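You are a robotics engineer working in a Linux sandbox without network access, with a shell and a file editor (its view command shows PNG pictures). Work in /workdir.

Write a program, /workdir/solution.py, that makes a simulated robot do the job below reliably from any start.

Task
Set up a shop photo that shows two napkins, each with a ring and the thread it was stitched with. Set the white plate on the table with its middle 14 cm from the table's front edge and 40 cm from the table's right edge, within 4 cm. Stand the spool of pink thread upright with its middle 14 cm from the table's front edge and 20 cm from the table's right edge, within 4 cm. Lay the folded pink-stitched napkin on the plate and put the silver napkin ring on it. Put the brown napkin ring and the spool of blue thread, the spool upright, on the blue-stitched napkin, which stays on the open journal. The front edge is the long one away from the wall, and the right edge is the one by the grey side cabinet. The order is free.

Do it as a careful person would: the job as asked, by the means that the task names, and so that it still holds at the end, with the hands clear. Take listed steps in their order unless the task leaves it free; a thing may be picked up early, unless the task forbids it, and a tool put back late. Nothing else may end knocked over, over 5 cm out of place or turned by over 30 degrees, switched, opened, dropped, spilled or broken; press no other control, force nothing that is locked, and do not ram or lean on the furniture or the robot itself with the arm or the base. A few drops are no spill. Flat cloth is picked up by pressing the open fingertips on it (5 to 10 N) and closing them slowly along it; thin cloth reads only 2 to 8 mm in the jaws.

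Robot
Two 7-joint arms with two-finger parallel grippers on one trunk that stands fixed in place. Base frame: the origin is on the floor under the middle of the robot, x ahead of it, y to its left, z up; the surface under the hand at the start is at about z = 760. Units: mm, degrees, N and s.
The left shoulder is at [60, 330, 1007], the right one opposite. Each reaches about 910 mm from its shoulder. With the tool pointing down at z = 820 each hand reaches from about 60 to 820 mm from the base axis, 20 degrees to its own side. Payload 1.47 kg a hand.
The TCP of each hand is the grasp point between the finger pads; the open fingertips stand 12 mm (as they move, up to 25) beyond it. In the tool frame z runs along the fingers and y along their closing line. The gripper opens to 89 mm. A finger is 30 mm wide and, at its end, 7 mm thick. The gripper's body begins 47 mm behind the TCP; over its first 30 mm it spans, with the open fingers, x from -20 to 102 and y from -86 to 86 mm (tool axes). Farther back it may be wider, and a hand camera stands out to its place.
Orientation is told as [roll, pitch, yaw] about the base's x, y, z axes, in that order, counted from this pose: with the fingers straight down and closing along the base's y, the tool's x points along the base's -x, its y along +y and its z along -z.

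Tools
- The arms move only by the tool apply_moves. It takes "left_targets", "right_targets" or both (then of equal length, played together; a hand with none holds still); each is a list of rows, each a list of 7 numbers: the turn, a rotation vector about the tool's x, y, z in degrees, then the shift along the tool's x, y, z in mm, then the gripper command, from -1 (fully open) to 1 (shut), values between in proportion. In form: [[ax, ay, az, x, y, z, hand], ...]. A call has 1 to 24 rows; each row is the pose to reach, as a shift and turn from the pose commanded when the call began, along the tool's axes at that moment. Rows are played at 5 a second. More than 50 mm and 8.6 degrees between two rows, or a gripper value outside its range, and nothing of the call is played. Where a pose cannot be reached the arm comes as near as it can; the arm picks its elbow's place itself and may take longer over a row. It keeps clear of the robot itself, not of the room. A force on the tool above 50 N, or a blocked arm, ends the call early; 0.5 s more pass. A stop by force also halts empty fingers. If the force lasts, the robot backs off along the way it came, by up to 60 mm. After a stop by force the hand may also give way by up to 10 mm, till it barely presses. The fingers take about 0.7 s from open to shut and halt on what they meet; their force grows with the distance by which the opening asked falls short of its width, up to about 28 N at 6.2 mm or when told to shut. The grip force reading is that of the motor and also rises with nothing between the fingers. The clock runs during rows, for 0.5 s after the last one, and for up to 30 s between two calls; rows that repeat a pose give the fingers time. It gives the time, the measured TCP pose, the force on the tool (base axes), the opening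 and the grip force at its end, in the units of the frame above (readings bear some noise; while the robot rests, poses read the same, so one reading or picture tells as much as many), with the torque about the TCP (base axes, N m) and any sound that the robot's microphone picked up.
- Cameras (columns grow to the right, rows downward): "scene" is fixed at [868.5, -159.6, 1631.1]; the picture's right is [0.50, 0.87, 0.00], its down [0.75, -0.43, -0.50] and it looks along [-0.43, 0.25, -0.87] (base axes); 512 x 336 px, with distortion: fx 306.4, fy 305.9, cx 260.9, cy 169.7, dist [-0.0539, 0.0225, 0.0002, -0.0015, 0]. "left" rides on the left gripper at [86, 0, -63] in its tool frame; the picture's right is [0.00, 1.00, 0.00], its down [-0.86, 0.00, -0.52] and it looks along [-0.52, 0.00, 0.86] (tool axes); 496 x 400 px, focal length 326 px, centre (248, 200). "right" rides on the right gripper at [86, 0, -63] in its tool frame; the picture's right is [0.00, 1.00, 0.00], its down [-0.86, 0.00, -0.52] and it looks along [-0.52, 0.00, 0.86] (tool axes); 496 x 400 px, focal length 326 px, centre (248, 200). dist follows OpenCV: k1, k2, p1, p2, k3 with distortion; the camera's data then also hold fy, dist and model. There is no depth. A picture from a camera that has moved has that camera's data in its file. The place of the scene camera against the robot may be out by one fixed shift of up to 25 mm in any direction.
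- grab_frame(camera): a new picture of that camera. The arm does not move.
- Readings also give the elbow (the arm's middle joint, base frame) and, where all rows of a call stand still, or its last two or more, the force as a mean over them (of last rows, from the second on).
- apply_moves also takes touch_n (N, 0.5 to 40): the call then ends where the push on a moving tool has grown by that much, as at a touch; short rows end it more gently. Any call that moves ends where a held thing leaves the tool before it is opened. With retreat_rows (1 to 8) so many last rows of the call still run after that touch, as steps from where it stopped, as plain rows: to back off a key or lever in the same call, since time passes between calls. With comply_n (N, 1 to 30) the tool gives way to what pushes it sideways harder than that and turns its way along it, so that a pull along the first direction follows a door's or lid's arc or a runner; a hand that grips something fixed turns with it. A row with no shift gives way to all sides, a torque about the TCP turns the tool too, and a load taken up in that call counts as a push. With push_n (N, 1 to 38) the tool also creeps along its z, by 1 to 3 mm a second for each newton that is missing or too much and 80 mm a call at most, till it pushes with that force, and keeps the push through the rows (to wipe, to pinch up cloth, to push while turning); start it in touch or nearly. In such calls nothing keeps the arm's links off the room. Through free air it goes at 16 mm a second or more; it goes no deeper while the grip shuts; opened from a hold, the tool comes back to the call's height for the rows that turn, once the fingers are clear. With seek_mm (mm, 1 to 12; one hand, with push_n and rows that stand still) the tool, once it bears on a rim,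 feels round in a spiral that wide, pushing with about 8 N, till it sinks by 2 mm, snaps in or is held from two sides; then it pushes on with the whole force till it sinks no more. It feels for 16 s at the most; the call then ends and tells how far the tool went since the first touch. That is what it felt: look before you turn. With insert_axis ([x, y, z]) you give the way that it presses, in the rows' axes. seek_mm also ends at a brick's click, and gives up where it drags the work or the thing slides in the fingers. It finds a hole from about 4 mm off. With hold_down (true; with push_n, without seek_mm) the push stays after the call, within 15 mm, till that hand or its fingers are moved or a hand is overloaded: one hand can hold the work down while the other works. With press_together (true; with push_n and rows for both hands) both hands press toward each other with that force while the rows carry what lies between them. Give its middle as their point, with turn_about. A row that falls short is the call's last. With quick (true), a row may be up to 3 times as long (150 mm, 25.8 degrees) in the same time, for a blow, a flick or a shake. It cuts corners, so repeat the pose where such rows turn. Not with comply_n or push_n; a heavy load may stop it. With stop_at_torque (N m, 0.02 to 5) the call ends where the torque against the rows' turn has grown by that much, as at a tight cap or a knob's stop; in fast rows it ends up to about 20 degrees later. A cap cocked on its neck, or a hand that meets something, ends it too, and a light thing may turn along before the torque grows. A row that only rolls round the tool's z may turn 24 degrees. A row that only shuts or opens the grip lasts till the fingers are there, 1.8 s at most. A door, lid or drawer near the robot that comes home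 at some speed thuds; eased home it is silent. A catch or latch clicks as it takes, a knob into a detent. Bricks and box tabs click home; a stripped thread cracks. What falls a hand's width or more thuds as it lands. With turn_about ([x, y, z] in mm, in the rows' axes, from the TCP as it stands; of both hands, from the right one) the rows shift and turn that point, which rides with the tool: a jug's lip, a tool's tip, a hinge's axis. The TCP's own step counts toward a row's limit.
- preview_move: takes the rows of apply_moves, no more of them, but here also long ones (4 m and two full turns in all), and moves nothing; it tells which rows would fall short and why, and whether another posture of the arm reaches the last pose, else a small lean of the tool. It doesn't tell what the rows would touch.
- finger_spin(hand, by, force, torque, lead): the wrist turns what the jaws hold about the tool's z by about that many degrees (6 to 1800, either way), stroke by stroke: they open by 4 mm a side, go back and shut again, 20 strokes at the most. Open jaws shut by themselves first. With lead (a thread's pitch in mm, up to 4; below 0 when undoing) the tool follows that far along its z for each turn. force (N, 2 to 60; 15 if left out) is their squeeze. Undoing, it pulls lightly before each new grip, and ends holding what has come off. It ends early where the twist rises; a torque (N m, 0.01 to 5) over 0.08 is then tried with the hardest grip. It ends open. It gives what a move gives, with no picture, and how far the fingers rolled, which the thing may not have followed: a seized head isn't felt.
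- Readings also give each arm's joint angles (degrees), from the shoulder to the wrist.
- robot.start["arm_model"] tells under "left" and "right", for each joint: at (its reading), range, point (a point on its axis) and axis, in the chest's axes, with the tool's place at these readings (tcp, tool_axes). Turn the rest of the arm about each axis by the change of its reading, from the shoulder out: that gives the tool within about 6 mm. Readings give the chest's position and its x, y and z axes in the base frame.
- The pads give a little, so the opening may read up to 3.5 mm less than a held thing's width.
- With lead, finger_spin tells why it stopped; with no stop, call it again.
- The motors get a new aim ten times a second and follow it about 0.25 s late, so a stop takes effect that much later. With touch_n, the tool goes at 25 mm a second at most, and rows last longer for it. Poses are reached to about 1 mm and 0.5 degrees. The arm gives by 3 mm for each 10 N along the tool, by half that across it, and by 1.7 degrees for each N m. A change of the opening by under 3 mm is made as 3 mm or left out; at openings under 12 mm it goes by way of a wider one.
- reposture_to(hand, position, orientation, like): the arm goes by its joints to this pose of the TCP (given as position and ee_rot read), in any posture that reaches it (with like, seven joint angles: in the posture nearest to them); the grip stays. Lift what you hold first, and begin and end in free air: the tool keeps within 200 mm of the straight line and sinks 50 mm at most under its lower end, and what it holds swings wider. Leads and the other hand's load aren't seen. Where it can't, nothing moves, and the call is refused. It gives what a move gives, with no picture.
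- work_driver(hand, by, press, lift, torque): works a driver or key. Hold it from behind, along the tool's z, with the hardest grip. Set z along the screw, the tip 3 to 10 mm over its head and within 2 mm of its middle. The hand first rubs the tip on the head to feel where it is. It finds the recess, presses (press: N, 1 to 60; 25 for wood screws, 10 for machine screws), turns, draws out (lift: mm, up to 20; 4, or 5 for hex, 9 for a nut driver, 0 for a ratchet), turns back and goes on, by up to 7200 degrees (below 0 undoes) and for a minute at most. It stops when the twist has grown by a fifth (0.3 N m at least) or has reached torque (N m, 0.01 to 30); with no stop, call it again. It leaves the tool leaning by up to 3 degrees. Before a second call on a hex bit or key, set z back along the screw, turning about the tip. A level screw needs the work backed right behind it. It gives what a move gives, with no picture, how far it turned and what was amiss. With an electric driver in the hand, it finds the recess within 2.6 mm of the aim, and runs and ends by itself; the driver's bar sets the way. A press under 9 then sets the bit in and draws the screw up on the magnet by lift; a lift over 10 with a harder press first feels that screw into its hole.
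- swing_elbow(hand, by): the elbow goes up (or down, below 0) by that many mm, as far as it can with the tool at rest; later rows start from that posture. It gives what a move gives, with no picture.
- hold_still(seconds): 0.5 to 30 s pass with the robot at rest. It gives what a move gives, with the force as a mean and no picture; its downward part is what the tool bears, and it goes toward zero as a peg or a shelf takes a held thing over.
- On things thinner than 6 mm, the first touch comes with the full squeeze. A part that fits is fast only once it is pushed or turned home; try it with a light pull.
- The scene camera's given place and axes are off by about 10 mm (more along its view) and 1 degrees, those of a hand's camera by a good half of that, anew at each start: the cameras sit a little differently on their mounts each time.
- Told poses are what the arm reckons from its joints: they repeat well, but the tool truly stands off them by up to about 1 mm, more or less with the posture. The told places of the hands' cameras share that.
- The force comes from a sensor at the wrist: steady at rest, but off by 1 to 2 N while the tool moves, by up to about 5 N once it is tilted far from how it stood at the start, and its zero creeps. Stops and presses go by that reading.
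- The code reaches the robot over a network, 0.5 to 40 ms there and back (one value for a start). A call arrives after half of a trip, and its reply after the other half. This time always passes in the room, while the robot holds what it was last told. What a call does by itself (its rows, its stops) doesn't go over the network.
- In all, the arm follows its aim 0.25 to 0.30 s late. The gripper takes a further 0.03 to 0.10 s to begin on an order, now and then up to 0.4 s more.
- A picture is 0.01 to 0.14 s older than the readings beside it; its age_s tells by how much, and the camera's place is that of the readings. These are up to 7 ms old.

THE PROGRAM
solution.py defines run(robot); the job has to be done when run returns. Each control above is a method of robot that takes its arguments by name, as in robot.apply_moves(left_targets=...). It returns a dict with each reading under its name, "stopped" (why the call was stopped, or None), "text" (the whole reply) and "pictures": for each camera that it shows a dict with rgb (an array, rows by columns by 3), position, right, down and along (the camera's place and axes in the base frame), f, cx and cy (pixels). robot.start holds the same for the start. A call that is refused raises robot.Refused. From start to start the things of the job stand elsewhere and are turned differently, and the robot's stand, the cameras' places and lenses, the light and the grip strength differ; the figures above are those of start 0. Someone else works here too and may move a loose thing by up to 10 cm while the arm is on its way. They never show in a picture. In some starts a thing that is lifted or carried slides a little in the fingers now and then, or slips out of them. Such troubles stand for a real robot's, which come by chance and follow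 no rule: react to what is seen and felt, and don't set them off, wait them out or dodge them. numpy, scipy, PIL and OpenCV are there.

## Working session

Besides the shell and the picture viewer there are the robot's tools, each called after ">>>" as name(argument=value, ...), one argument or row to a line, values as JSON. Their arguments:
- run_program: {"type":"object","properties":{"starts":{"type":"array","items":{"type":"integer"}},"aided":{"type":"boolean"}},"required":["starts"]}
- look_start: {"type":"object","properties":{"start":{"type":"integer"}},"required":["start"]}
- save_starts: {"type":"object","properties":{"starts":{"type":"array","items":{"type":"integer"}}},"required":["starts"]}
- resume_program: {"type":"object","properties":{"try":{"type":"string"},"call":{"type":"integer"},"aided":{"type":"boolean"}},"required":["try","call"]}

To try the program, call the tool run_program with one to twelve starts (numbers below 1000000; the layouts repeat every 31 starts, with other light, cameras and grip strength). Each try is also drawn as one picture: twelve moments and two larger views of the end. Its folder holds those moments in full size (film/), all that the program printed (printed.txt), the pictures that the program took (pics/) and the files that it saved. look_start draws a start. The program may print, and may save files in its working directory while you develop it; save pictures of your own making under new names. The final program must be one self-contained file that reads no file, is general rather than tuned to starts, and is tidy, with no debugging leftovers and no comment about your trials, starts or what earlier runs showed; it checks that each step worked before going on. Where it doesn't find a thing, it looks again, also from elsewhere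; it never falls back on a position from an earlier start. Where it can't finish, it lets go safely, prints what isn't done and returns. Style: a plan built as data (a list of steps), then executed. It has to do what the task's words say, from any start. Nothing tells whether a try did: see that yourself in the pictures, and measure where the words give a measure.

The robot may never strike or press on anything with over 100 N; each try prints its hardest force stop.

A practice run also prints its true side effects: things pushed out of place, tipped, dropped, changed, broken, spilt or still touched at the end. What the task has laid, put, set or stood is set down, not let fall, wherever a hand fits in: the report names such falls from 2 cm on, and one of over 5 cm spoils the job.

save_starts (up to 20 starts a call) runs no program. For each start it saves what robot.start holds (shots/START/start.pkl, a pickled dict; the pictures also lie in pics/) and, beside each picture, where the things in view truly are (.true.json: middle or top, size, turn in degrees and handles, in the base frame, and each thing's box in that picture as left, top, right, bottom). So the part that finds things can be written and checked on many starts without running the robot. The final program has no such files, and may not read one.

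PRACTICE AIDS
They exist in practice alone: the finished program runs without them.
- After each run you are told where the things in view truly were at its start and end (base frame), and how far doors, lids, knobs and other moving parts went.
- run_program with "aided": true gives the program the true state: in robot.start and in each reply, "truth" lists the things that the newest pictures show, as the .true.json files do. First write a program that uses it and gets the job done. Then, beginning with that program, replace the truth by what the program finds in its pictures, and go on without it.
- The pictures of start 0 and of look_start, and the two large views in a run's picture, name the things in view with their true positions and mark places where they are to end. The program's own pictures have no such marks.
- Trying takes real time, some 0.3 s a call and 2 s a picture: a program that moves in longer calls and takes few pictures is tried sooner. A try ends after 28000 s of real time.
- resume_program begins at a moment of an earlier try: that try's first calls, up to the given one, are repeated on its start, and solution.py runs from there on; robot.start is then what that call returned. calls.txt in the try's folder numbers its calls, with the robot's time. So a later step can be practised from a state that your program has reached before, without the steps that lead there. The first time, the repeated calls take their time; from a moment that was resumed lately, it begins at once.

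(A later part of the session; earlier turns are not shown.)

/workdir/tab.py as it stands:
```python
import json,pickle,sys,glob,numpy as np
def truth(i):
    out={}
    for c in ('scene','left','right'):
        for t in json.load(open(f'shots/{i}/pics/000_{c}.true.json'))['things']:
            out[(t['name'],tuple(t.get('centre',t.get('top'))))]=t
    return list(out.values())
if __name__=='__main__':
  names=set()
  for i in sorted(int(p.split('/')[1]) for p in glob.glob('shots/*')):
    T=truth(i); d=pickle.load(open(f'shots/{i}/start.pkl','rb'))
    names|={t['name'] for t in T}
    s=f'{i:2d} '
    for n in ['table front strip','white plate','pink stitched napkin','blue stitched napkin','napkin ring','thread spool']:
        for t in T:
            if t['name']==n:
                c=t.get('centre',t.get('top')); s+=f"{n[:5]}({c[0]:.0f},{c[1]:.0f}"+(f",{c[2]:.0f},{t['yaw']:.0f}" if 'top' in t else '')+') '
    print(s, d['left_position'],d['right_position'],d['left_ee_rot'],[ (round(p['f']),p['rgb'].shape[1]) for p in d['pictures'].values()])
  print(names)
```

```bash
cd /workdir; python3 tab.py | tail -12; python3 -c "
from tab import *
for i in (0,1,5,7):
  for t in truth(i):
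    if t['name'] in ('art journal','stained plastic board','pink stitched napkin','blue stitched napkin'): print(i,t)
import cv2,numpy as np
ims=[cv2.imread(f'shots/{i}/pics/000_scene.png') for i in range(19,31)]
for i,m in enumerate(ims): cv2.putText(m,str(i+19),(5,20),0,0.7,(0,255,255),2)
cv2.imwrite('v/b.png',np.vstack([np.hstack(ims[r*3:r*3+3]) for r in range(4)]))
"
```

```text
20 table(345,580,760,-90) white(355,66) pink (345,460) blue (766,93) napki(449,-83) napki(375,-92) threa(591,-142) threa(664,-145)  [463.5, 265.7, 986.7] [417.8, -199.4, 1048.4] [0.0, -0.1, 0.0] [(394, 512), (326, 496), (326, 496)]
21 table(395,580,760,-90) white(356,74) pink (395,460) blue (816,93) napki(523,-104) napki(306,-131) threa(568,-173) threa(789,-147)  [412.0, 210.8, 1066.6] [373.2, -119.4, 1082.3] [0.0, 0.0, 0.0] [(331, 512), (326, 496), (326, 496)]
22 table(445,580,760,-90) white(483,62) pink (445,460) blue (866,93) napki(535,-132) napki(349,-146) threa(626,-137) threa(718,-143)  [426.4, 180.0, 1006.7] [465.4, -206.0, 984.3] [0.0, 0.0, 0.0] [(339, 512), (326, 496), (326, 496)]
23 table(345,580,760,-90) white(300,109) pink (345,460) blue (766,93) napki(312,-141) napki(442,-52) threa(553,-168) threa(769,-166)  [365.0, 141.4, 1083.2] [438.2, -149.1, 1009.4] [0.0, 0.0, -0.1] [(426, 512), (326, 496), (326, 496)]
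24 table(345,580,760,-90) white(294,124) pink (345,460) blue (766,93) napki(248,-71) napki(382,-62) threa(517,-128) threa(564,-137)  [422.2, 189.3, 1009.8] [436.5, -154.0, 989.5] [0.0, 0.0, 0.0] [(312, 512), (326, 496), (326, 496)]
25 table(395,580,760,-90) white(407,106) pink (395,460) blue (816,93) napki(473,-73) napki(388,-107) threa(614,-151) threa(751,-161)  [429.3, 173.0, 1013.2] [420.1, -195.7, 1023.2] [0.0, 0.0, 0.0] [(342, 512), (326, 496), (326, 496)]
26 white(467,130) pink (445,510) blue (866,143) napki(548,-86) napki(439,-79) threa(609,-98) threa(685,-104)  [402.7, 228.0, 1074.8] [450.6, -105.3, 1040.7] [0.0, 0.0, 0.0] [(363, 512), (326, 496), (326, 496)]
27 table(395,580,760,-90) white(365,63) pink (395,460) blue (816,93) napki(498,-121) napki(305,-126) threa(618,-125) threa(769,-141)  [403.3, 226.9, 1065.7] [412.8, -210.5, 1090.8] [0.1, 0.0, 0.0] [(346, 512), (326, 496), (326, 496)]
28 table(395,580,760,-90) white(383,72) pink (395,460) blue (816,93) napki(441,-150) napki(345,-147) threa(632,-150) threa(780,-175)  [435.5, 157.1, 1031.1] [430.8, -171.2, 1009.2] [0.0, 0.0, 0.0] [(313, 512), (326, 496), (326, 496)]
29 table(345,630,760,-90) white(378,135) pink (345,510) blue (766,143) napki(454,-62) napki(360,-62) threa(532,-115) threa(622,-111)  [462.8, 246.3, 1022.9] [436.1, -156.4, 1070.9] [0.0, 0.0, 0.0] [(330, 512), (326, 496), (326, 496)]
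30 table(395,580,760,-90) white(381,105) pink (395,460) blue (816,93) napki(452,-128) napki(365,-85) threa(719,-136) threa(810,-143)  [436.9, 153.6, 1014.9] [374.8, -114.1, 1073.1] [0.1, 0.0, 0.0] [(331, 512), (326, 496), (326, 496)]
{'art journal', 'pink stitched napkin', 'binder clip', 'stained plastic board', 'napkin ring', 'napkin box lid', 'blue stitched napkin', 'table front strip', 'left clip lever', 'right clip lever', 'journal cover', 'white plate', 'red stitched napkin', 'clear napkin box', 'thread spool'}
0 {'name': 'blue stitched napkin', 'centre': [766.0, 93.0, 785.0], 'corners': [[850.0, 68.0, 783.0], [788.0, 177.0, 786.0], [681.0, 118.0, 783.0], [740.0, 11.0, 783.0]], 'top_z': 789.0, 'own_corners': [[850.0, 68.0, 783.0], [848.0, 74.0, 785.0], [844.0, 71.0, 786.0], [845.0, 69.0, 786.0]], 'lies_open': 0.27, 'box': [348, 273, 447, 346]}
0 {'name': 'pink stitched napkin', 'centre': [345.0, 460.0, 762.0], 'corners': [[433.0, 461.0, 762.0], [345.0, 547.0, 761.0], [258.0, 460.0, 761.0], [348.0, 374.0, 765.0]], 'top_z': 766.0, 'own_corners': [[258.0, 460.0, 761.0], [261.0, 455.0, 762.0], [263.0, 458.0, 763.0], [262.0, 461.0, 763.0]], 'lies_open': 0.27}
1 {'name': 'blue stitched napkin', 'centre': [866.0, 43.0, 785.0], 'corners': [[950.0, 18.0, 783.0], [888.0, 127.0, 786.0], [781.0, 68.0, 783.0], [840.0, -39.0, 783.0]], 'top_z': 789.0, 'own_corners': [[950.0, 18.0, 783.0], [948.0, 24.0, 785.0], [944.0, 21.0, 786.0], [945.0, 19.0, 786.0]], 'lies_open': 0.27, 'box': [351, 344, 392, 387]}
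1 {'name': 'pink stitched napkin', 'centre': [445.0, 410.0, 762.0], 'corners': [[533.0, 411.0, 762.0], [445.0, 497.0, 761.0], [358.0, 410.0, 761.0], [448.0, 324.0, 765.0]], 'top_z': 766.0, 'own_corners': [[358.0, 410.0, 761.0], [361.0, 405.0, 762.0], [363.0, 408.0, 763.0], [362.0, 411.0, 763.0]], 'lies_open': 0.27}
5 {'name': 'blue stitched napkin', 'centre': [866.0, 93.0, 785.0], 'corners': [[950.0, 68.0, 783.0], [888.0, 177.0, 786.0], [781.0, 118.0, 783.0], [840.0, 11.0, 783.0]], 'top_z': 789.0, 'own_corners': [[950.0, 68.0, 783.0], [948.0, 74.0, 785.0], [944.0, 71.0, 786.0], [945.0, 69.0, 786.0]], 'lies_open': 0.27, 'box': [363, 347, 372, 363]}
5 {'name': 'pink stitched napkin', 'centre': [445.0, 460.0, 762.0], 'corners': [[533.0, 461.0, 762.0], [445.0, 547.0, 761.0], [358.0, 460.0, 761.0], [448.0, 374.0, 765.0]], 'top_z': 766.0, 'own_corners': [[358.0, 460.0, 761.0], [361.0, 455.0, 762.0], [363.0, 458.0, 763.0], [362.0, 461.0, 763.0]], 'lies_open': 0.27}
7 {'name': 'blue stitched napkin', 'centre': [766.0, 143.0, 785.0], 'corners': [[850.0, 118.0, 783.0], [788.0, 227.0, 786.0], [681.0, 168.0, 783.0], [740.0, 61.0, 783.0]], 'top_z': 789.0, 'own_corners': [[850.0, 118.0, 783.0], [848.0, 124.0, 785.0], [844.0, 121.0, 786.0], [845.0, 119.0, 786.0]], 'lies_open': 0.27, 'box': [464, 320, 496, 375]}
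7 {'name': 'pink stitched napkin', 'centre': [345.0, 510.0, 762.0], 'corners': [[433.0, 511.0, 762.0], [345.0, 597.0, 761.0], [258.0, 510.0, 761.0], [348.0, 424.0, 765.0]], 'top_z': 766.0, 'own_corners': [[258.0, 510.0, 761.0], [261.0, 505.0, 762.0], [263.0, 508.0, 763.0], [262.0, 511.0, 763.0]], 'lies_open': 0.27}
7 {'name': 'art journal', 'centre': [719.0, 166.0, 775.0], 'size': [218.0, 291.0, 15.0], 'yaw': -90.0, 'tilt': 0, 'foot_top_z': [768.0, 783.0], 'box': [386, 239, 496, 395]}
```

View /workdir/v/b.png

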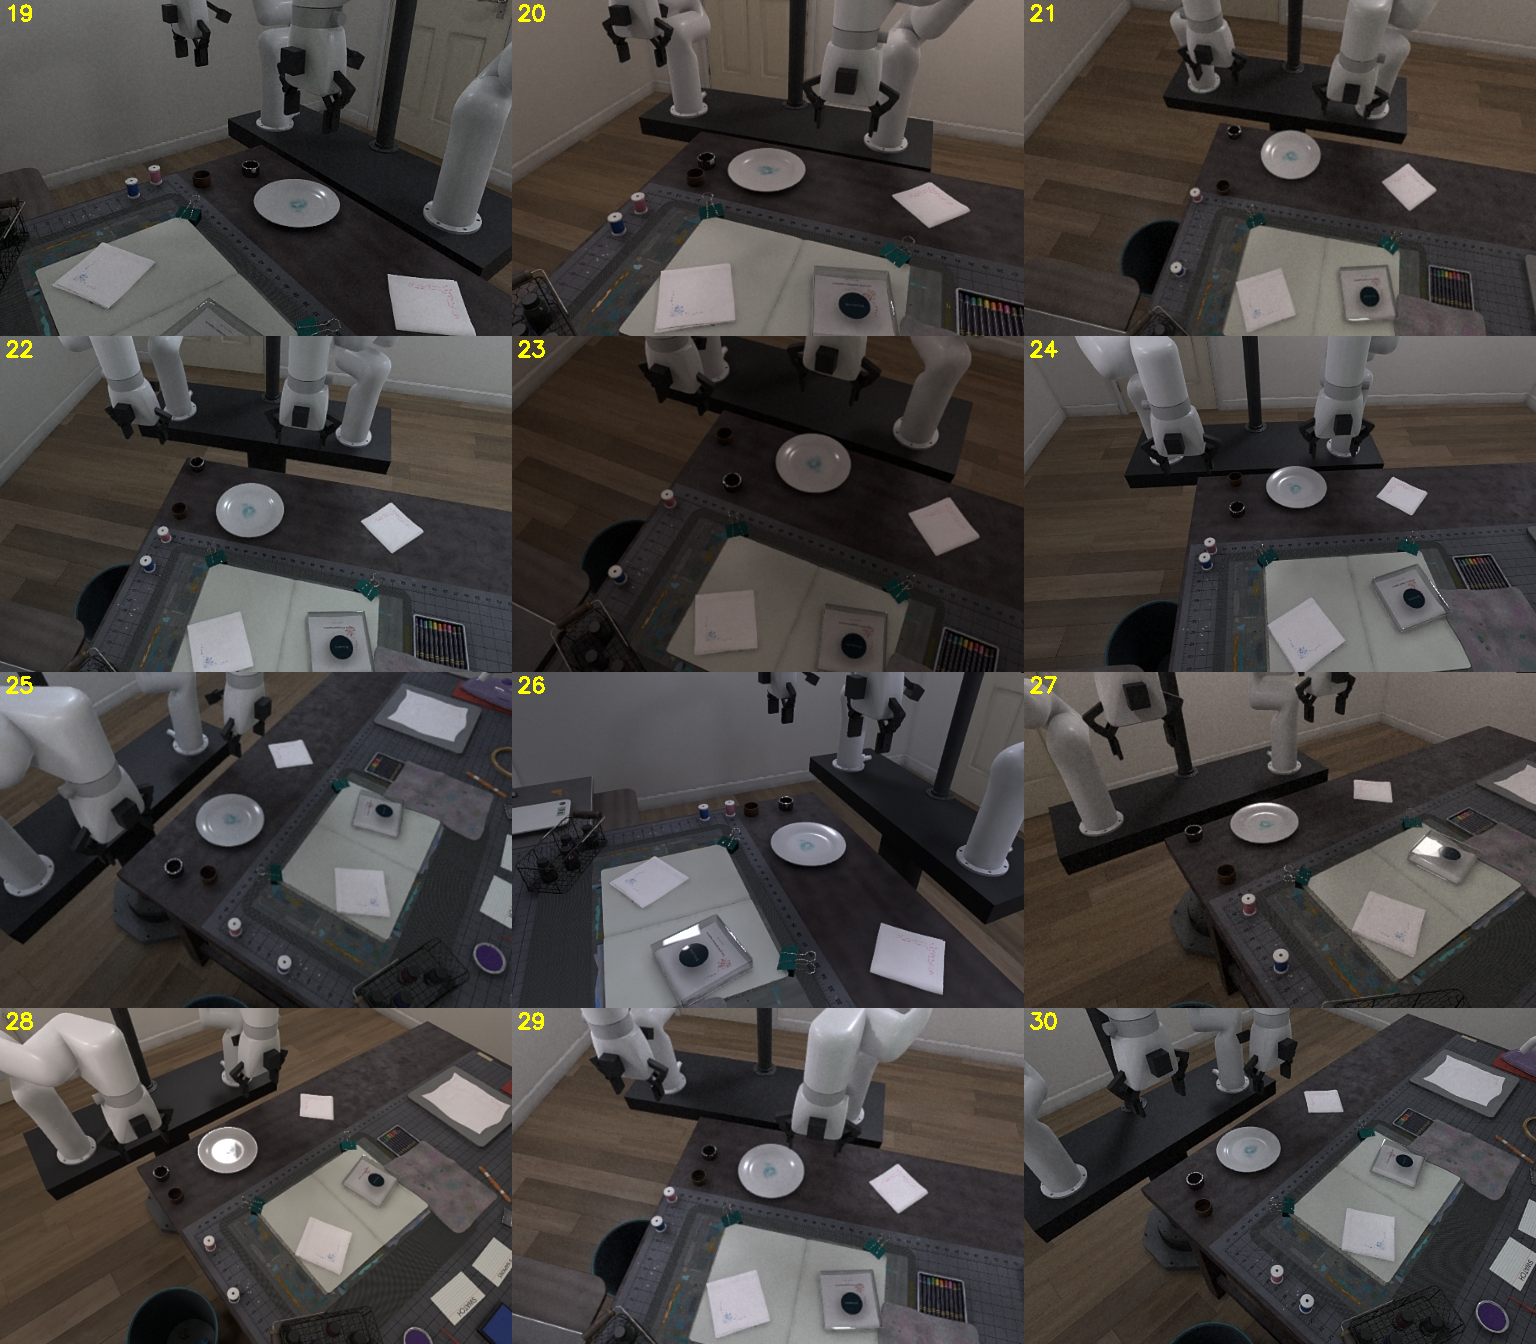

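```bash
mkdir -p /workdir/dev && cd /workdir && cat > dev/lib0.py <<'E'
import time, pickle, json
import numpy as np, cv2
from scipy.spatial.transform import Rotation as Rot
DOWN=np.diag([-1.,1.,-1.])
def att(heading=0,lean=0,roll=180):
    return Rot.from_euler('ZYZ',[heading,-lean,roll],degrees=True).as_matrix()@DOWN
def rpy(R): return Rot.from_matrix(R@DOWN.T).as_euler('xyz',degrees=True).tolist()
class Hand:
    def __init__(s,robot,side,S):
        s.robot=robot; s.side=side; s.S=S; s.grip=-1.
    @property
    def p(s): return np.array(s.S['r'][s.side+'_position'],float)
    @property
    def R(s): return Rot.from_euler('xyz',s.S['r'][s.side+'_ee_rot'],degrees=True).as_matrix()@DOWN
    def get(s,k): return s.S['r'][s.side+'_'+k]
    def rows(s,way,step=45,turn=8):
        p0,R0=s.p,s.R; p,R,g=p0,R0,s.grip; out=[]
        for w in way:
            q=np.array(w[0],float) if w[0] is not None else p; Q=w[1] if len(w)>1 and w[1] is not None else R; h=w[2] if len(w)>2 and w[2] is not None else g
            rv=Rot.from_matrix(R.T@Q).as_rotvec()
            n=max(1,int(np.ceil(max(np.linalg.norm(q-p)/step,np.degrees(np.linalg.norm(rv))/turn))), w[3] if len(w)>3 else 1)
            for k in range(1,n+1):
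                t=k/n; Rk=R@Rot.from_rotvec(rv*t).as_matrix()
                out.append([*Rot.from_matrix(R0.T@Rk).as_rotvec(degrees=True),*(R0.T@(p+(q-p)*t-p0)),g+(h-g)*t])
            p,R,g=q,Q,h
        return [[float(x) for x in r] for r in out]
    def go(s,*way,step=45,turn=8,**kw):
        rows=s.rows(way,step,turn)
        assert len(rows)<=24,len(rows)
        r=s.robot.apply_moves(**{s.side+'_targets':rows},**kw); s.S['r']=r; s.grip=rows[-1][6]
        s.show('go'); return r
    def show(s,t):
        r=s.S['r']; print(t,s.side,r['clock'],s.p,s.get('ee_rot'),'F',s.get('ft_force'),'w',s.get('gripper_width'),s.get('grip_force'),'J',s.get('joint angles'),r['stopped'])
    def repost(s,p,R,like=None):
        kw={} if like is None else {'like':like}
        r=s.robot.reposture_to(hand=s.side,position=[float(x) for x in p],orientation=rpy(R),**kw); s.S['r']=r; s.show('rep'); return r
    def pic(s,cam=None):
        r=s.robot.grab_frame(camera=cam or s.side); return r
def tr(r,name): return [t for t in r['truth'] if t['name']==name]
E
cat > dev/e1.py <<'E'
def run(robot):
    S={'r':robot.start}; L=Hand(robot,'left',S); R=Hand(robot,'right',S)
    print(robot.start.keys(), type(robot.start.get('truth')), str(robot.start.get('truth'))[:300])
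    r=robot.preview_move(right_targets=R.rows([([900,-100,800],att(10,0,0))],step=1000,turn=100)); print({k:v for k,v in r.items() if k!='truth'})
    r=robot.preview_move(right_targets=R.rows([([600,-100,900],att(10,0,0))],step=1000,turn=100)); print({k:v for k,v in r.items() if k!='truth'})
    t=time.time()
    r=R.repost([400,-150,1080],att(20,31),like=[20,-30,0,60,0,60,0]); print(r['text'],list(r['pictures']),time.time()-t)
    r=L.repost([400,300,1080],att(0,31),like=[0,-30,0,60,0,60,0])
    r=R.pic(); print(r.keys(),r['text'],time.time()-t)
    L.pic(); L.pic('scene')
    r=R.go(([700,-150,1050],att(15,31))); print(r['text'],list(r['pictures'])); R.pic()
    R.go(([780,-180,880],att(12,31))); R.pic()
    R.go(([450,-330,1000],att(0,31)))
    L.go(([780,120,1000],att(-15,31))); L.pic()
    L.go(([850,60,860],att(-19,38))); L.pic(); L.pic('scene')
    L.go(([445,410,1000],att(10,31))); 
    L.go(([445,410,860],att(10,31))); L.pic()
    print(time.time()-t)
E
cat dev/lib0.py dev/e1.py > solution.py
```

```text
(no output)
```

>>> run_program(
  starts=[1],
  aided=true,
)

```text
start 1: the program ran to its end; ended at 26 s after 20 calls; force stops 0; side effects: none; picture: runs/003_start1/film.png
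truly, at the start (base frame, mm): white plate middle [464.0, 67.0, 768.0], turned 109.0 degrees; table front strip top [445.0, 530.0, 760.0], turned -90.0 degrees; thread spool middle [687.0, -219.0, 783.0], turned 167.0 degrees; thread spool middle [874.0, -206.0, 783.0], turned -115.0 degrees; blue stitched napkin middle [866.0, 43.0, 785.0], its own corners [[950.0, 18.0, 783.0], [948.0, 24.0, 785.0], [944.0, 21.0, 786.0], [945.0, 19.0, 786.0]], 27% lying open; napkin ring middle [555.0, -155.0, 774.0], turned -68.0 degrees; pink stitched napkin middle [445.0, 410.0, 762.0], its own corners [[358.0, 410.0, 761.0], [361.0, 405.0, 762.0], [363.0, 408.0, 763.0], [362.0, 411.0, 763.0]], 27% lying open; napkin ring middle [341.0, -194.0, 774.0], turned -96.0 degrees; left clip lever middle [662.0, 348.0, 788.0], turned to -1.4 degrees (shut -29.0, open 20.0); binder clip middle [649.0, 356.0, 780.0], turned -123.0 degrees; right clip lever middle [664.0, -30.0, 788.0], turned to -1.3 degrees (shut -29.0, open 20.0); binder clip middle [652.0, -39.0, 780.0], turned -52.0 degrees; napkin box lid middle [800.0, 293.0, 808.0], turned to -0.0 degrees (shut 0.0, open 150.0)
truly, at the end (base frame, mm): white plate middle [464.0, 67.0, 768.0], turned 109.0 degrees; table front strip top [445.0, 530.0, 760.0], turned -90.0 degrees; thread spool middle [687.0, -219.0, 783.0], turned 167.0 degrees; thread spool middle [874.0, -206.0, 783.0], turned -115.0 degrees; blue stitched napkin middle [866.0, 43.0, 785.0], its own corners [[950.0, 18.0, 783.0], [948.0, 24.0, 785.0], [944.0, 21.0, 786.0], [945.0, 19.0, 786.0]], 27% lying open; napkin ring middle [555.0, -155.0, 774.0], turned -68.0 degrees; pink stitched napkin middle [445.0, 410.0, 762.0], its own corners [[358.0,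 410.0, 761.0], [361.0, 405.0, 762.0], [363.0, 408.0, 763.0], [362.0, 411.0, 763.0]], 27% lying open; napkin ring middle [341.0, -194.0, 774.0], turned -96.0 degrees; binder clip middle [649.0, 356.0, 780.0], turned -123.0 degrees; left clip lever middle [662.0, 348.0, 788.0], turned to -1.4 degrees (shut -29.0, open 20.0); ink pencil middle [788.0, 477.0, 768.0], turned -90.0 degrees; ink pencil middle [790.0, 488.0, 768.0], turned -90.0 degrees; ink pencil middle [787.0, 498.0, 768.0], turned -90.0 degrees; ink pencil middle [788.0, 509.0, 768.0], turned -90.0 degrees; ink pencil middle [790.0, 519.0, 768.0], turned -90.0 degrees; ink pencil middle [787.0, 530.0, 768.0], turned -90.0 degrees
truly, parts that move: left clip lever turns from -29 (shut) to 20 (open) degrees: -1.4 at the start, -1.4 to -1.4 on the way, -1.4 at the end; right clip lever turns from -29 (shut) to 20 (open) degrees: -1.3 at the start, -1.3 to -1.3 on the way, -1.3 at the end; napkin box lid turns from 0 (shut) to 150 (open) degrees: -0 at the start, -0 to -0 on the way, -0 at the end; basket handle turns from 0 (shut) to 180 (open) degrees: -0 at the start, -0 to -0 on the way, -0 at the end; journal cover turns from 180 (shut) to 0 (open) degrees: -0 at the start, -0 to -0 on the way, -0 at the end
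left_joint angles: [39.2, -14.5, -14.2, 124.3, -3.7, 69.8, -153.3]
left_elbow: [50.1, 354.9, 1303.1]
right_position: [400.5, -150.1, 1079.8]
right_ee_rot: [0.2, 30.9, -159.6]
right_ft_force: [0.4, 0.2, 0.0]
right_torque: [-0.01, 0.05, -0.02]
right_gripper_width: 88.7
right_grip_force: 0.0
right_joint angles: [100.3, -66.5, -40.7, 140.1, -62.6, 80.2, 55.3]
right_elbow: [139.1, -573.1, 1160.1]
chest position: [0.1, -0.0, 1007.0]
chest axes: [[1.0, 0.0, 0.0], [0.0, 1.0, 0.0], [0.0, 0.0, 1.0]] [] 3.6437621116638184
rep left 9.5 [ 400.3  299.9 1080.3] [-0.1, 31.1, 179.8] F [0.2, 0.2, -0.2] w 88.7 0.2 J [74.6, -74.3, -34.5, 145.4, -59.3, 84.7, 53.3] None
dict_keys(['stopped', 'text', 'taken', 'truth', 'pictures']) taken 7.8546271324157715
go right 11.8 [ 699.8 -148.8 1049.8] [-0.2, 31.0, -164.9] F [0.0, 0.1, -0.3] w 88.7 0.1 J [136.5, -58.3, -84.3, 91.4, -76.6, 69.0, 38.4] None
clock: 11.8
left_position: [400.3, 300.1, 1080.4]
left_ee_rot: [-0.1, 31.1, 179.8]
left_ft_force: [0.2, 0.4, -0.1]
left_torque: [-0.1, 0.03, -0.06]
left_gripper_width: 88.7
left_grip_force: 0.0
left_joint angles: [74.5, -74.3, -34.5, 145.5, -59.3, 84.7, 53.3]
left_elbow: [17.0, 598.9, 1128.0]
right_position: [699.8, -148.8, 1049.8]
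right_ee_rot: [-0.2, 31.0, -164.9]
right_ft_force: [0.0, 0.1, -0.3]
right_torque: [0.0, -0.02, -0.03]
right_gripper_width: 88.7
right_grip_force: 0.1
right_joint angles: [136.5, -58.3, -84.3, 91.4, -76.6, 69.0, 38.4]
right_elbow: [274.9, -461.9, 1166.3]
right joints allow a turn about the tool's z of: [140.0, -210.0]
chest position: [0.1, -0.0, 1007.0]
chest axes: [[1.0, 0.0001, 0.0], [-0.0001, 1.0, 0.0], [0.0, 0.0, 1.0]] []
go right 13.4 [ 780.3 -178.8  881.4] [-0.3, 31.2, -168.1] F [0.2, 0.5, 0.1] w 88.7 0.1 J [144.7, -72.3, -101.2, 82.7, -90.1, 56.0, 39.5] None
go right 16.0 [ 450.  -329.9  999.8] [0.2, 31.0, -179.8] F [0.5, 0.7, -0.1] w 88.7 0.1 J [68.9, -71.5, -51.9, 150.5, -71.7, 69.7, 50.0] None
go left 18.7 [779.8 121.2 999.4] [0.1, 30.6, 165.3] F [0.0, 0.1, -0.1] w 88.7 0.0 J [155.2, -62.3, -99.6, 70.5, -76.5, 64.4, 32.3] None
go left 21.0 [852.3  60.9 861. ] [-0.1, 38.4, 161.1] F [0.3, 0.3, -0.1] w 88.7 0.1 J [172.5, -81.0, -109.0, 49.3, -87.7, 46.5, 27.9] None
go left 24.3 [ 445.5  411.  1000.1] [0.2, 31.1, -170.3] F [0.1, 0.4, 0.2] w 88.7 0.0 J [54.2, -68.2, -52.4, 150.2, -69.1, 64.6, 46.0] None
go left 25.7 [444.  410.3 860.6] [-0.1, 30.7, -169.9] F [0.2, 0.2, 0.2] w 88.7 0.1 J [56.7, -63.2, -78.3, 158.7, -97.3, 49.8, 59.2] None
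23.187622547149658
```

```bash
cd /workdir/runs/003_start1; head -c 2500 printed.txt; ls . pics; cat calls.txt | cut -c1-150 | head -8; cd /workdir; cat > mont.py <<'E'
import sys,cv2,numpy as np,glob,os
cols=int(sys.argv[1]); sc=float(sys.argv[2]); fs=sys.argv[3:]
ims=[]
for f in fs:
    a=cv2.imread(f); a=cv2.resize(a,None,fx=sc,fy=sc,interpolation=cv2.INTER_AREA if sc<1 else cv2.INTER_CUBIC)
    lab=(f.split('/')[1][-9:]+' ' if f.startswith('runs') else '')+os.path.basename(f)[:-4]
    cv2.putText(a,lab,(3,12),0,0.4,(0,255,255),1); ims.append(a)
H=max(i.shape[0] for i in ims); W=max(i.shape[1] for i in ims)
ims=[cv2.copyMakeBorder(i,0,H-i.shape[0],0,W-i.shape[1],0) for i in ims]
while len(ims)%cols: ims.append(np.zeros_like(ims[0]))
cv2.imwrite('/workdir/v/m.png',np.vstack([np.hstack(ims[i:i+cols]) for i in range(0,len(ims),cols)]))
E
python3 mont.py 3 1 runs/003_start1/pics/*.png
```

```text
dict_keys(['stopped', 'text', 'clock', 'left_position', 'left_ee_rot', 'left_ft_force', 'left_torque', 'left_gripper_width', 'left_grip_force', 'left_joint angles', 'left_elbow', 'right_position', 'right_ee_rot', 'right_ft_force', 'right_torque', 'right_gripper_width', 'right_grip_force', 'right_joint angles', 'right_elbow', 'chest position', 'chest axes', 'truth', 'pictures', 'arm_model']) <class 'list'> [{'name': 'white plate', 'centre': [464.0, 67.0, 768.0], 'size': [193.0, 193.0, 17.0], 'yaw': 109.0, 'tilt': 0, 'foot_top_z': [760.0, 777.0]}, {'name': 'table front strip', 'top': [445.0, 530.0, 760.0], 'size': [1440.0, 250.0], 'yaw': -90.0}, {'name': 'thread spool', 'centre': [687.0, -219.0, 783.0]
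{'stopped': None, 'text': 'right hand would fall short: row 1 (row 1: joint 7 at its end (1 is at the shoulder); short by 177.0 mm and 4.0 degrees; no clear posture reaches the last pose from here)', 'right hand would fall short': 'row 1 (row 1: joint 7 at its end (1 is at the shoulder); short by 177.0 mm and 4.0 degrees; no clear posture reaches the last pose from here)', 'pictures': {}}
{'stopped': None, 'text': 'every row is in reach', 'every row is in reach': '', 'pictures': {}}
rep right 4.7 [ 400.5 -150.1 1079.8] [0.2, 30.9, -159.6] F [0.4, 0.2, 0.0] w 88.7 0.0 J [100.3, -66.5, -40.7, 140.1, -62.6, 80.2, 55.3] None
clock: 4.7
left_position: [430.6, 169.3, 1010.7]
left_ee_rot: [0.0, 0.0, 0.0]
left_ft_force: [-0.1, 0.0, -0.1]
left_torque: [0.01, -0.02, 0.0]
left_gripper_width: 88.7
left_grip_force: 0.0
left_joint angles: [39.2, -14.5, -14.2, 124.3, -3.7, 69.8, -153.3]
left_elbow: [50.1, 354.9, 1303.1]
right_position: [400.5, -150.1, 1079.8]
right_ee_rot: [0.2, 30.9, -159.6]
right_ft_force: [0.4, 0.2, 0.0]
right_torque: [-0.01, 0.05, -0.02]
right_gripper_width: 88.7
right_grip_force: 0.0
right_joint angles: [100.3, -66.5, -40.7, 140.1, -62.6, 80.2, 55.3]
right_elbow: [139.1, -573.1, 1160.1]
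chest position: [0.1, -0.0, 1007.0]
chest axes: [[1.0, 0.0, 0.0], [0.0, 1.0, 0.0], [0.0, 0.0, 1.0]] [] 3.6437621116638184
rep left 9.5 [ 400.3  299.9 1080.3] [-0.1, 31.1, 179.8] F [0.2, 0.2, -0.2] w 88.7 0.2 J [74.6, -74.3, -34.5, 145.4, -59.3, 84.7, 53.3] None
dict_keys(['stopped', 'text', 'taken', 'truth', 'pictures']) taken 7.8546271324157715
go right 11.8 [ 699.8 -148.8 1049.8] [-0.2, 31.0, -164.9] F [0.0, 0.1, -0.3] w 88.7 0.1 J [136.5, -58.3, -84.3, 91.4, -76.6, 69.0, 38.4] None
clock: 11.8
left_position: [400.3, 300.1, 1080.4]
left_ee_rot: [-0.1, 31.1, 179.8]
left.:
calls.txt
film
film.png
pics
printed.txt
solution.py

pics:
000_left.json
000_left.png
000_right.json
000_right.png
000_scene.json
000_scene.png
006_right.json
006_right.png
007_left.json
007_left.png
008_scene.json
008_scene.png
010_right.json
010_right.png
012_right.json
012_right.png
016_left.json
016_left.png
018_left.json
018_left.png
020_scene.json
020_scene.png
023_left.json
023_left.png
1 0.0 s preview_move
2 0.1 s preview_move
3 4.7 s reposture_to
4 9.5 s reposture_to
5 9.5 s grab_frame
6 9.6 s grab_frame
7 9.6 s grab_frame
8 11.8 s apply_moves
```

View /workdir/v/m.png

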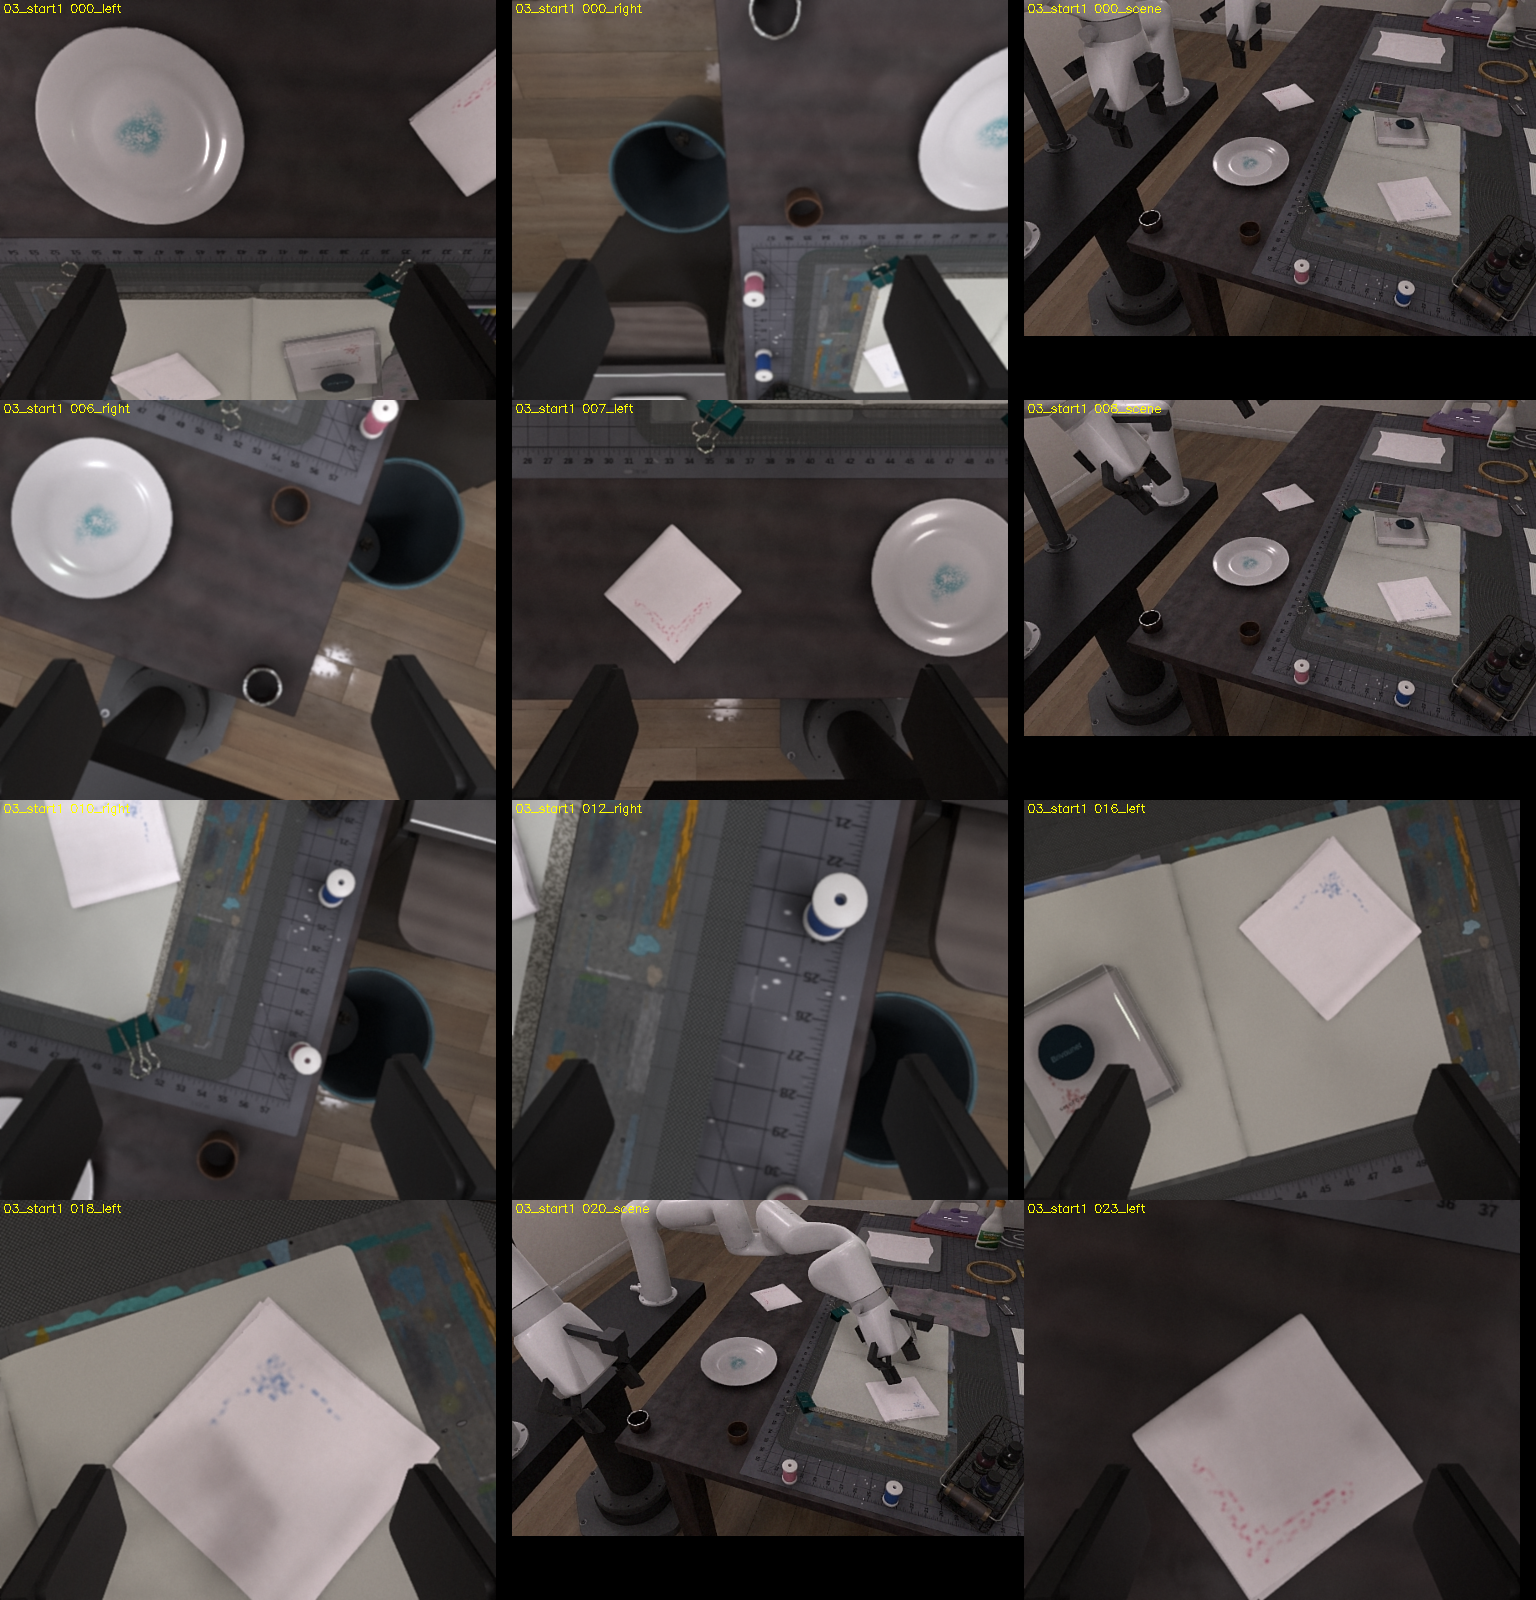

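```bash
cd /workdir; cat > dev/e2.py <<'E'
def run(robot):
    S={'r':robot.start}; L=Hand(robot,'left',S); R=Hand(robot,'right',S)
    R.repost([400,-250,1000],att(10,31),like=[20,-30,0,60,0,60,0])
    L.repost([345,290,900],att(0,0),like=[0,-30,0,60,0,60,0])
    for g in (-1,-0.75,-0.5,0,0.5,0.95):
        L.go(([345,290,795],att(0,0),g),(None,None,None,3))
        L.go(([345,290,765],att(0,0)),step=3,touch_n=2)
        L.go(([345,290,795],att(0,0)))
    L.go(([345,290,950],att(0,0),-1),([345,460,950],att(0,0),-1))
    c=np.array(tr(robot.start,'white plate')[0]['centre'][:2]); goal=np.array([345,200.])
    d=(goal-c)/np.linalg.norm(goal-c); hd=np.degrees(np.arctan2(d[1],d[0]))
    a=c-d*115; b=goal-d*95
    R.go(([*a,900],att(hd,0),-0.6))
    R.go(([*a,784],att(hd,0)))
    R.go(([*a,784],att(hd,0)))
    R.pic()
    R.go(([*b,784],att(hd,0)),step=8)
    r=R.pic(); print(tr(r,'white plate'))
    R.go(([*(b-d*10),784],att(hd,0)),([*(b-d*10),900],att(hd,0)),([345,50,900],att(90,50)))
    L.go(([345,460,790],att(0,0),-1))
    L.go(([345,460,790],att(0,0),-1))
    r=R.pic(); print(tr(r,'white plate'))
    L.go(([345,460,770],att(0,0)),step=3,touch_n=2)
    L.go((None,None,None,5),push_n=7)
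    L.go((None,None,1,20),(None,None,1,3),push_n=7)
    L.pic(); 
    L.go((L.p+[0,0,30],att(0,0)),step=8)
    r=L.pic(); print(tr(r,'pink stitched napkin')); R.pic()
    L.go((L.p+[0,0,50],att(0,0)),step=8)
    r=L.pic(); print(tr(r,'pink stitched napkin')); R.pic(); L.pic('scene')
    L.go(([345,200,L.p[2]],att(0,0)),step=20)
    R.pic()
    L.go(([345,200,790],att(0,0)),step=5,touch_n=2)
    R.pic()
    L.go((None,None,-1,10))
    L.go((L.p+[0,0,100],att(0,20)))
    r=L.pic(); print(tr(r,'pink stitched napkin')); R.pic()
E
cat dev/lib0.py dev/e2.py > solution.py
```

```text
(no output)
```

>>> run_program(
  starts=[0],
  aided=true,
)

```text
start 0: the program ran to its end; ended at 81 s after 50 calls; force stops 0; side effects: none; picture: runs/004_start0/film.png
truly, at the start (base frame, mm): white plate middle [339.0, 104.0, 768.0], turned -72.0 degrees; table front strip top [345.0, 580.0, 760.0], turned -90.0 degrees; thread spool middle [521.0, -137.0, 783.0], turned 76.0 degrees; thread spool middle [734.0, -164.0, 783.0], turned -92.0 degrees; blue stitched napkin middle [766.0, 93.0, 785.0], its own corners [[850.0, 68.0, 783.0], [848.0, 74.0, 785.0], [844.0, 71.0, 786.0], [845.0, 69.0, 786.0]], 27% lying open; napkin ring middle [365.0, -124.0, 774.0], turned 97.0 degrees; pink stitched napkin middle [345.0, 460.0, 762.0], its own corners [[258.0, 460.0, 761.0], [261.0, 455.0, 762.0], [263.0, 458.0, 763.0], [262.0, 461.0, 763.0]], 27% lying open; napkin ring middle [443.0, -83.0, 774.0], turned -32.0 degrees; right clip lever middle [564.0, 20.0, 788.0], turned to -1.3 degrees (shut -29.0, open 20.0); left clip lever middle [562.0, 398.0, 788.0], turned to -1.4 degrees (shut -29.0, open 20.0); binder clip middle [552.0, 11.0, 780.0], turned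 -52.0 degrees; binder clip middle [549.0, 406.0, 780.0], turned -123.0 degrees; napkin box lid middle [700.0, 343.0, 808.0], turned to -0.0 degrees (shut 0.0, open 150.0); clear napkin box middle [704.0, 344.0, 795.0], turned -76.0 degrees; red stitched napkin middle [704.0, 345.0, 786.0], its own corners [[630.0, 389.0, 786.0], [630.0, 386.0, 786.0], [634.0, 387.0, 788.0], [634.0, 390.0, 788.0]], 27% lying open; journal cover middle [720.0, 325.0, 776.0], turned to -0.0 degrees (shut 180.0, open 0.0)
truly, at the end (base frame, mm): white plate middle [345.0, 209.0, 768.0], turned -72.0 degrees; table front strip top [345.0, 580.0, 760.0], turned -90.0 degrees; thread spool middle [521.0, -137.0, 783.0], turned 76.0 degrees; thread spool middle [734.0, -164.0, 783.0], turned -92.0 degrees; blue stitched napkin middle [766.0, 93.0, 785.0], its own corners [[850.0, 68.0, 783.0], [848.0, 74.0, 785.0], [844.0, 71.0, 786.0], [845.0, 69.0, 786.0]], 27% lying open; napkin ring middle [365.0, -124.0, 774.0], turned 97.0 degrees; pink stitched napkin middle [344.0, 200.0, 775.0], its own corners [[261.0, 193.0, 774.0], [266.0, 206.0, 773.0], [269.0, 208.0, 774.0], [274.0, 219.0, 775.0]], 21% lying open; napkin ring middle [443.0, -83.0, 774.0], turned -32.0 degrees; right clip lever middle [564.0, 20.0, 788.0], turned to -1.3 degrees (shut -29.0, open 20.0); binder clip middle [552.0, 11.0, 780.0], turned -52.0 degrees; left clip lever middle [562.0, 398.0, 788.0], turned to -1.4 degrees (shut -29.0, open 20.0); binder clip middle [549.0, 406.0, 780.0], turned -123.0 degrees; napkin box lid middle [700.0, 343.0, 808.0], turned to -0.0 degrees (shut 0.0, open 150.0); red stitched napkin middle [704.0, 345.0, 786.0], its own corners [[630.0, 389.0, 786.0], [630.0, 386.0, 786.0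], [634.0, 387.0, 788.0], [634.0, 390.0, 788.0]], 27% lying open; art journal middle [719.0, 116.0, 775.0], turned -90.0 degrees; clear napkin box middle [704.0, 344.0, 795.0], turned -76.0 degrees
truly, parts that move: right clip lever turns from -29 (shut) to 20 (open) degrees: -1.3 at the start, -1.3 to -1.3 on the way, -1.3 at the end; left clip lever turns from -29 (shut) to 20 (open) degrees: -1.4 at the start, -1.4 to -1.4 on the way, -1.4 at the end; napkin box lid turns from 0 (shut) to 150 (open) degrees: -0 at the start, -0 to -0 on the way, -0 at the end; journal cover turns from 180 (shut) to 0 (open) degrees: -0 at the start, -0 to -0 on the way, -0 at the end
]
go left 54.0 [346.  459.9 774.8] [-0.1, -0.1, 179.8] F [-0.5, 0.1, 1.0] w 88.8 0.3 J [57.8, -96.5, -86.4, 153.0, -89.8, 97.5, 30.5] stopped in row 7 (left hand): the force on the tool changed by as much as was asked; the commanded pose now lies on the row's line, as far along as the tool got
go left 55.6 [345.9 459.9 774.2] [-0.1, 0.0, 179.8] F [-1.6, -0.1, 7.3] w 89.2 1.4 J [57.7, -96.5, -86.6, 153.1, -90.0, 97.3, 30.4] None
go left 64.8 [345.8 460.1 786.9] [-0.3, -0.3, 179.9] F [-0.6, 0.3, 5.6] w 3.6 28.1 J [58.4, -95.1, -83.9, 152.7, -87.0, 97.6, 30.9] None
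go left 66.2 [345.4 460.2 814.2] [0.0, 0.2, 179.9] F [-0.1, -0.1, 0.0] w 3.6 28.1 J [58.8, -94.7, -78.5, 152.1, -82.1, 99.4, 31.0] None
[{'name': 'pink stitched napkin', 'centre': [345.0, 461.0, 793.0], 'corners': [[427.0, 456.0, 813.0], [261.0, 478.0, 792.0], [261.0, 478.0, 792.0], [407.0, 441.0, 810.0]], 'top_z': 824.0, 'own_corners': [[261.0, 478.0, 792.0], [270.0, 481.0, 798.0], [274.0, 485.0, 800.0], [279.0, 483.0, 803.0]], 'lies_open': 0.11}]
go left 68.2 [345.4 460.1 865.5] [0.1, -0.4, 179.8] F [-0.1, -0.1, 0.0] w 3.6 28.0 J [61.6, -91.8, -68.9, 148.6, -72.3, 102.7, 31.7] None
[{'name': 'pink stitched napkin', 'centre': [345.0, 462.0, 844.0], 'corners': [[427.0, 457.0, 864.0], [262.0, 479.0, 841.0], [266.0, 472.0, 839.0], [414.0, 446.0, 864.0]], 'top_z': 875.0, 'own_corners': [[262.0, 479.0, 841.0], [270.0, 481.0, 847.0], [275.0, 485.0, 850.0], [279.0, 483.0, 854.0]], 'lies_open': 0.11}]
go left 71.8 [346.  199.9 864.4] [0.2, 0.1, -180.0] F [0.2, 0.2, 0.3] w 3.6 27.8 J [104.0, -76.8, -70.1, 150.2, -66.4, 87.8, 76.1] None
go left 75.6 [345.1 199.8 794.2] [-0.3, 0.3, 180.0] F [0.0, -0.1, 1.5] w 3.6 27.1 J [104.9, -76.5, -83.8, 153.4, -78.7, 81.0, 78.1] stopped in row 15 (left hand): the force on the tool changed by as much as was asked; the commanded pose now lies on the row's line, as far along as the tool got
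go left 79.2 [344.9 199.9 794. ] [-0.2, 0.2, 180.0] F [-0.3, -0.2, -0.1] w 88.8 0.1 J [104.9, -76.5, -83.8, 153.3, -78.7, 80.9, 78.1] None
go left 80.6 [344.6 200.7 894.3] [0.1, 19.9, -180.0] F [0.2, -0.9, 0.1] w 88.8 0.1 J [95.7, -78.2, -58.4, 162.5, -76.3, 84.6, 82.2] None
[{'name': 'pink stitched napkin', 'centre': [344.0, 200.0, 775.0], 'corners': [[432.0, 204.0, 774.0], [328.0, 262.0, 767.0], [261.0, 193.0, 774.0], [345.0, 129.0, 774.0]], 'top_z': 797.0, 'own_corners': [[261.0, 193.0, 774.0], [266.0, 206.0, 773.0], [269.0, 208.0, 774.0], [274.0, 219.0, 775.0]], 'lies_open': 0.21}]
```

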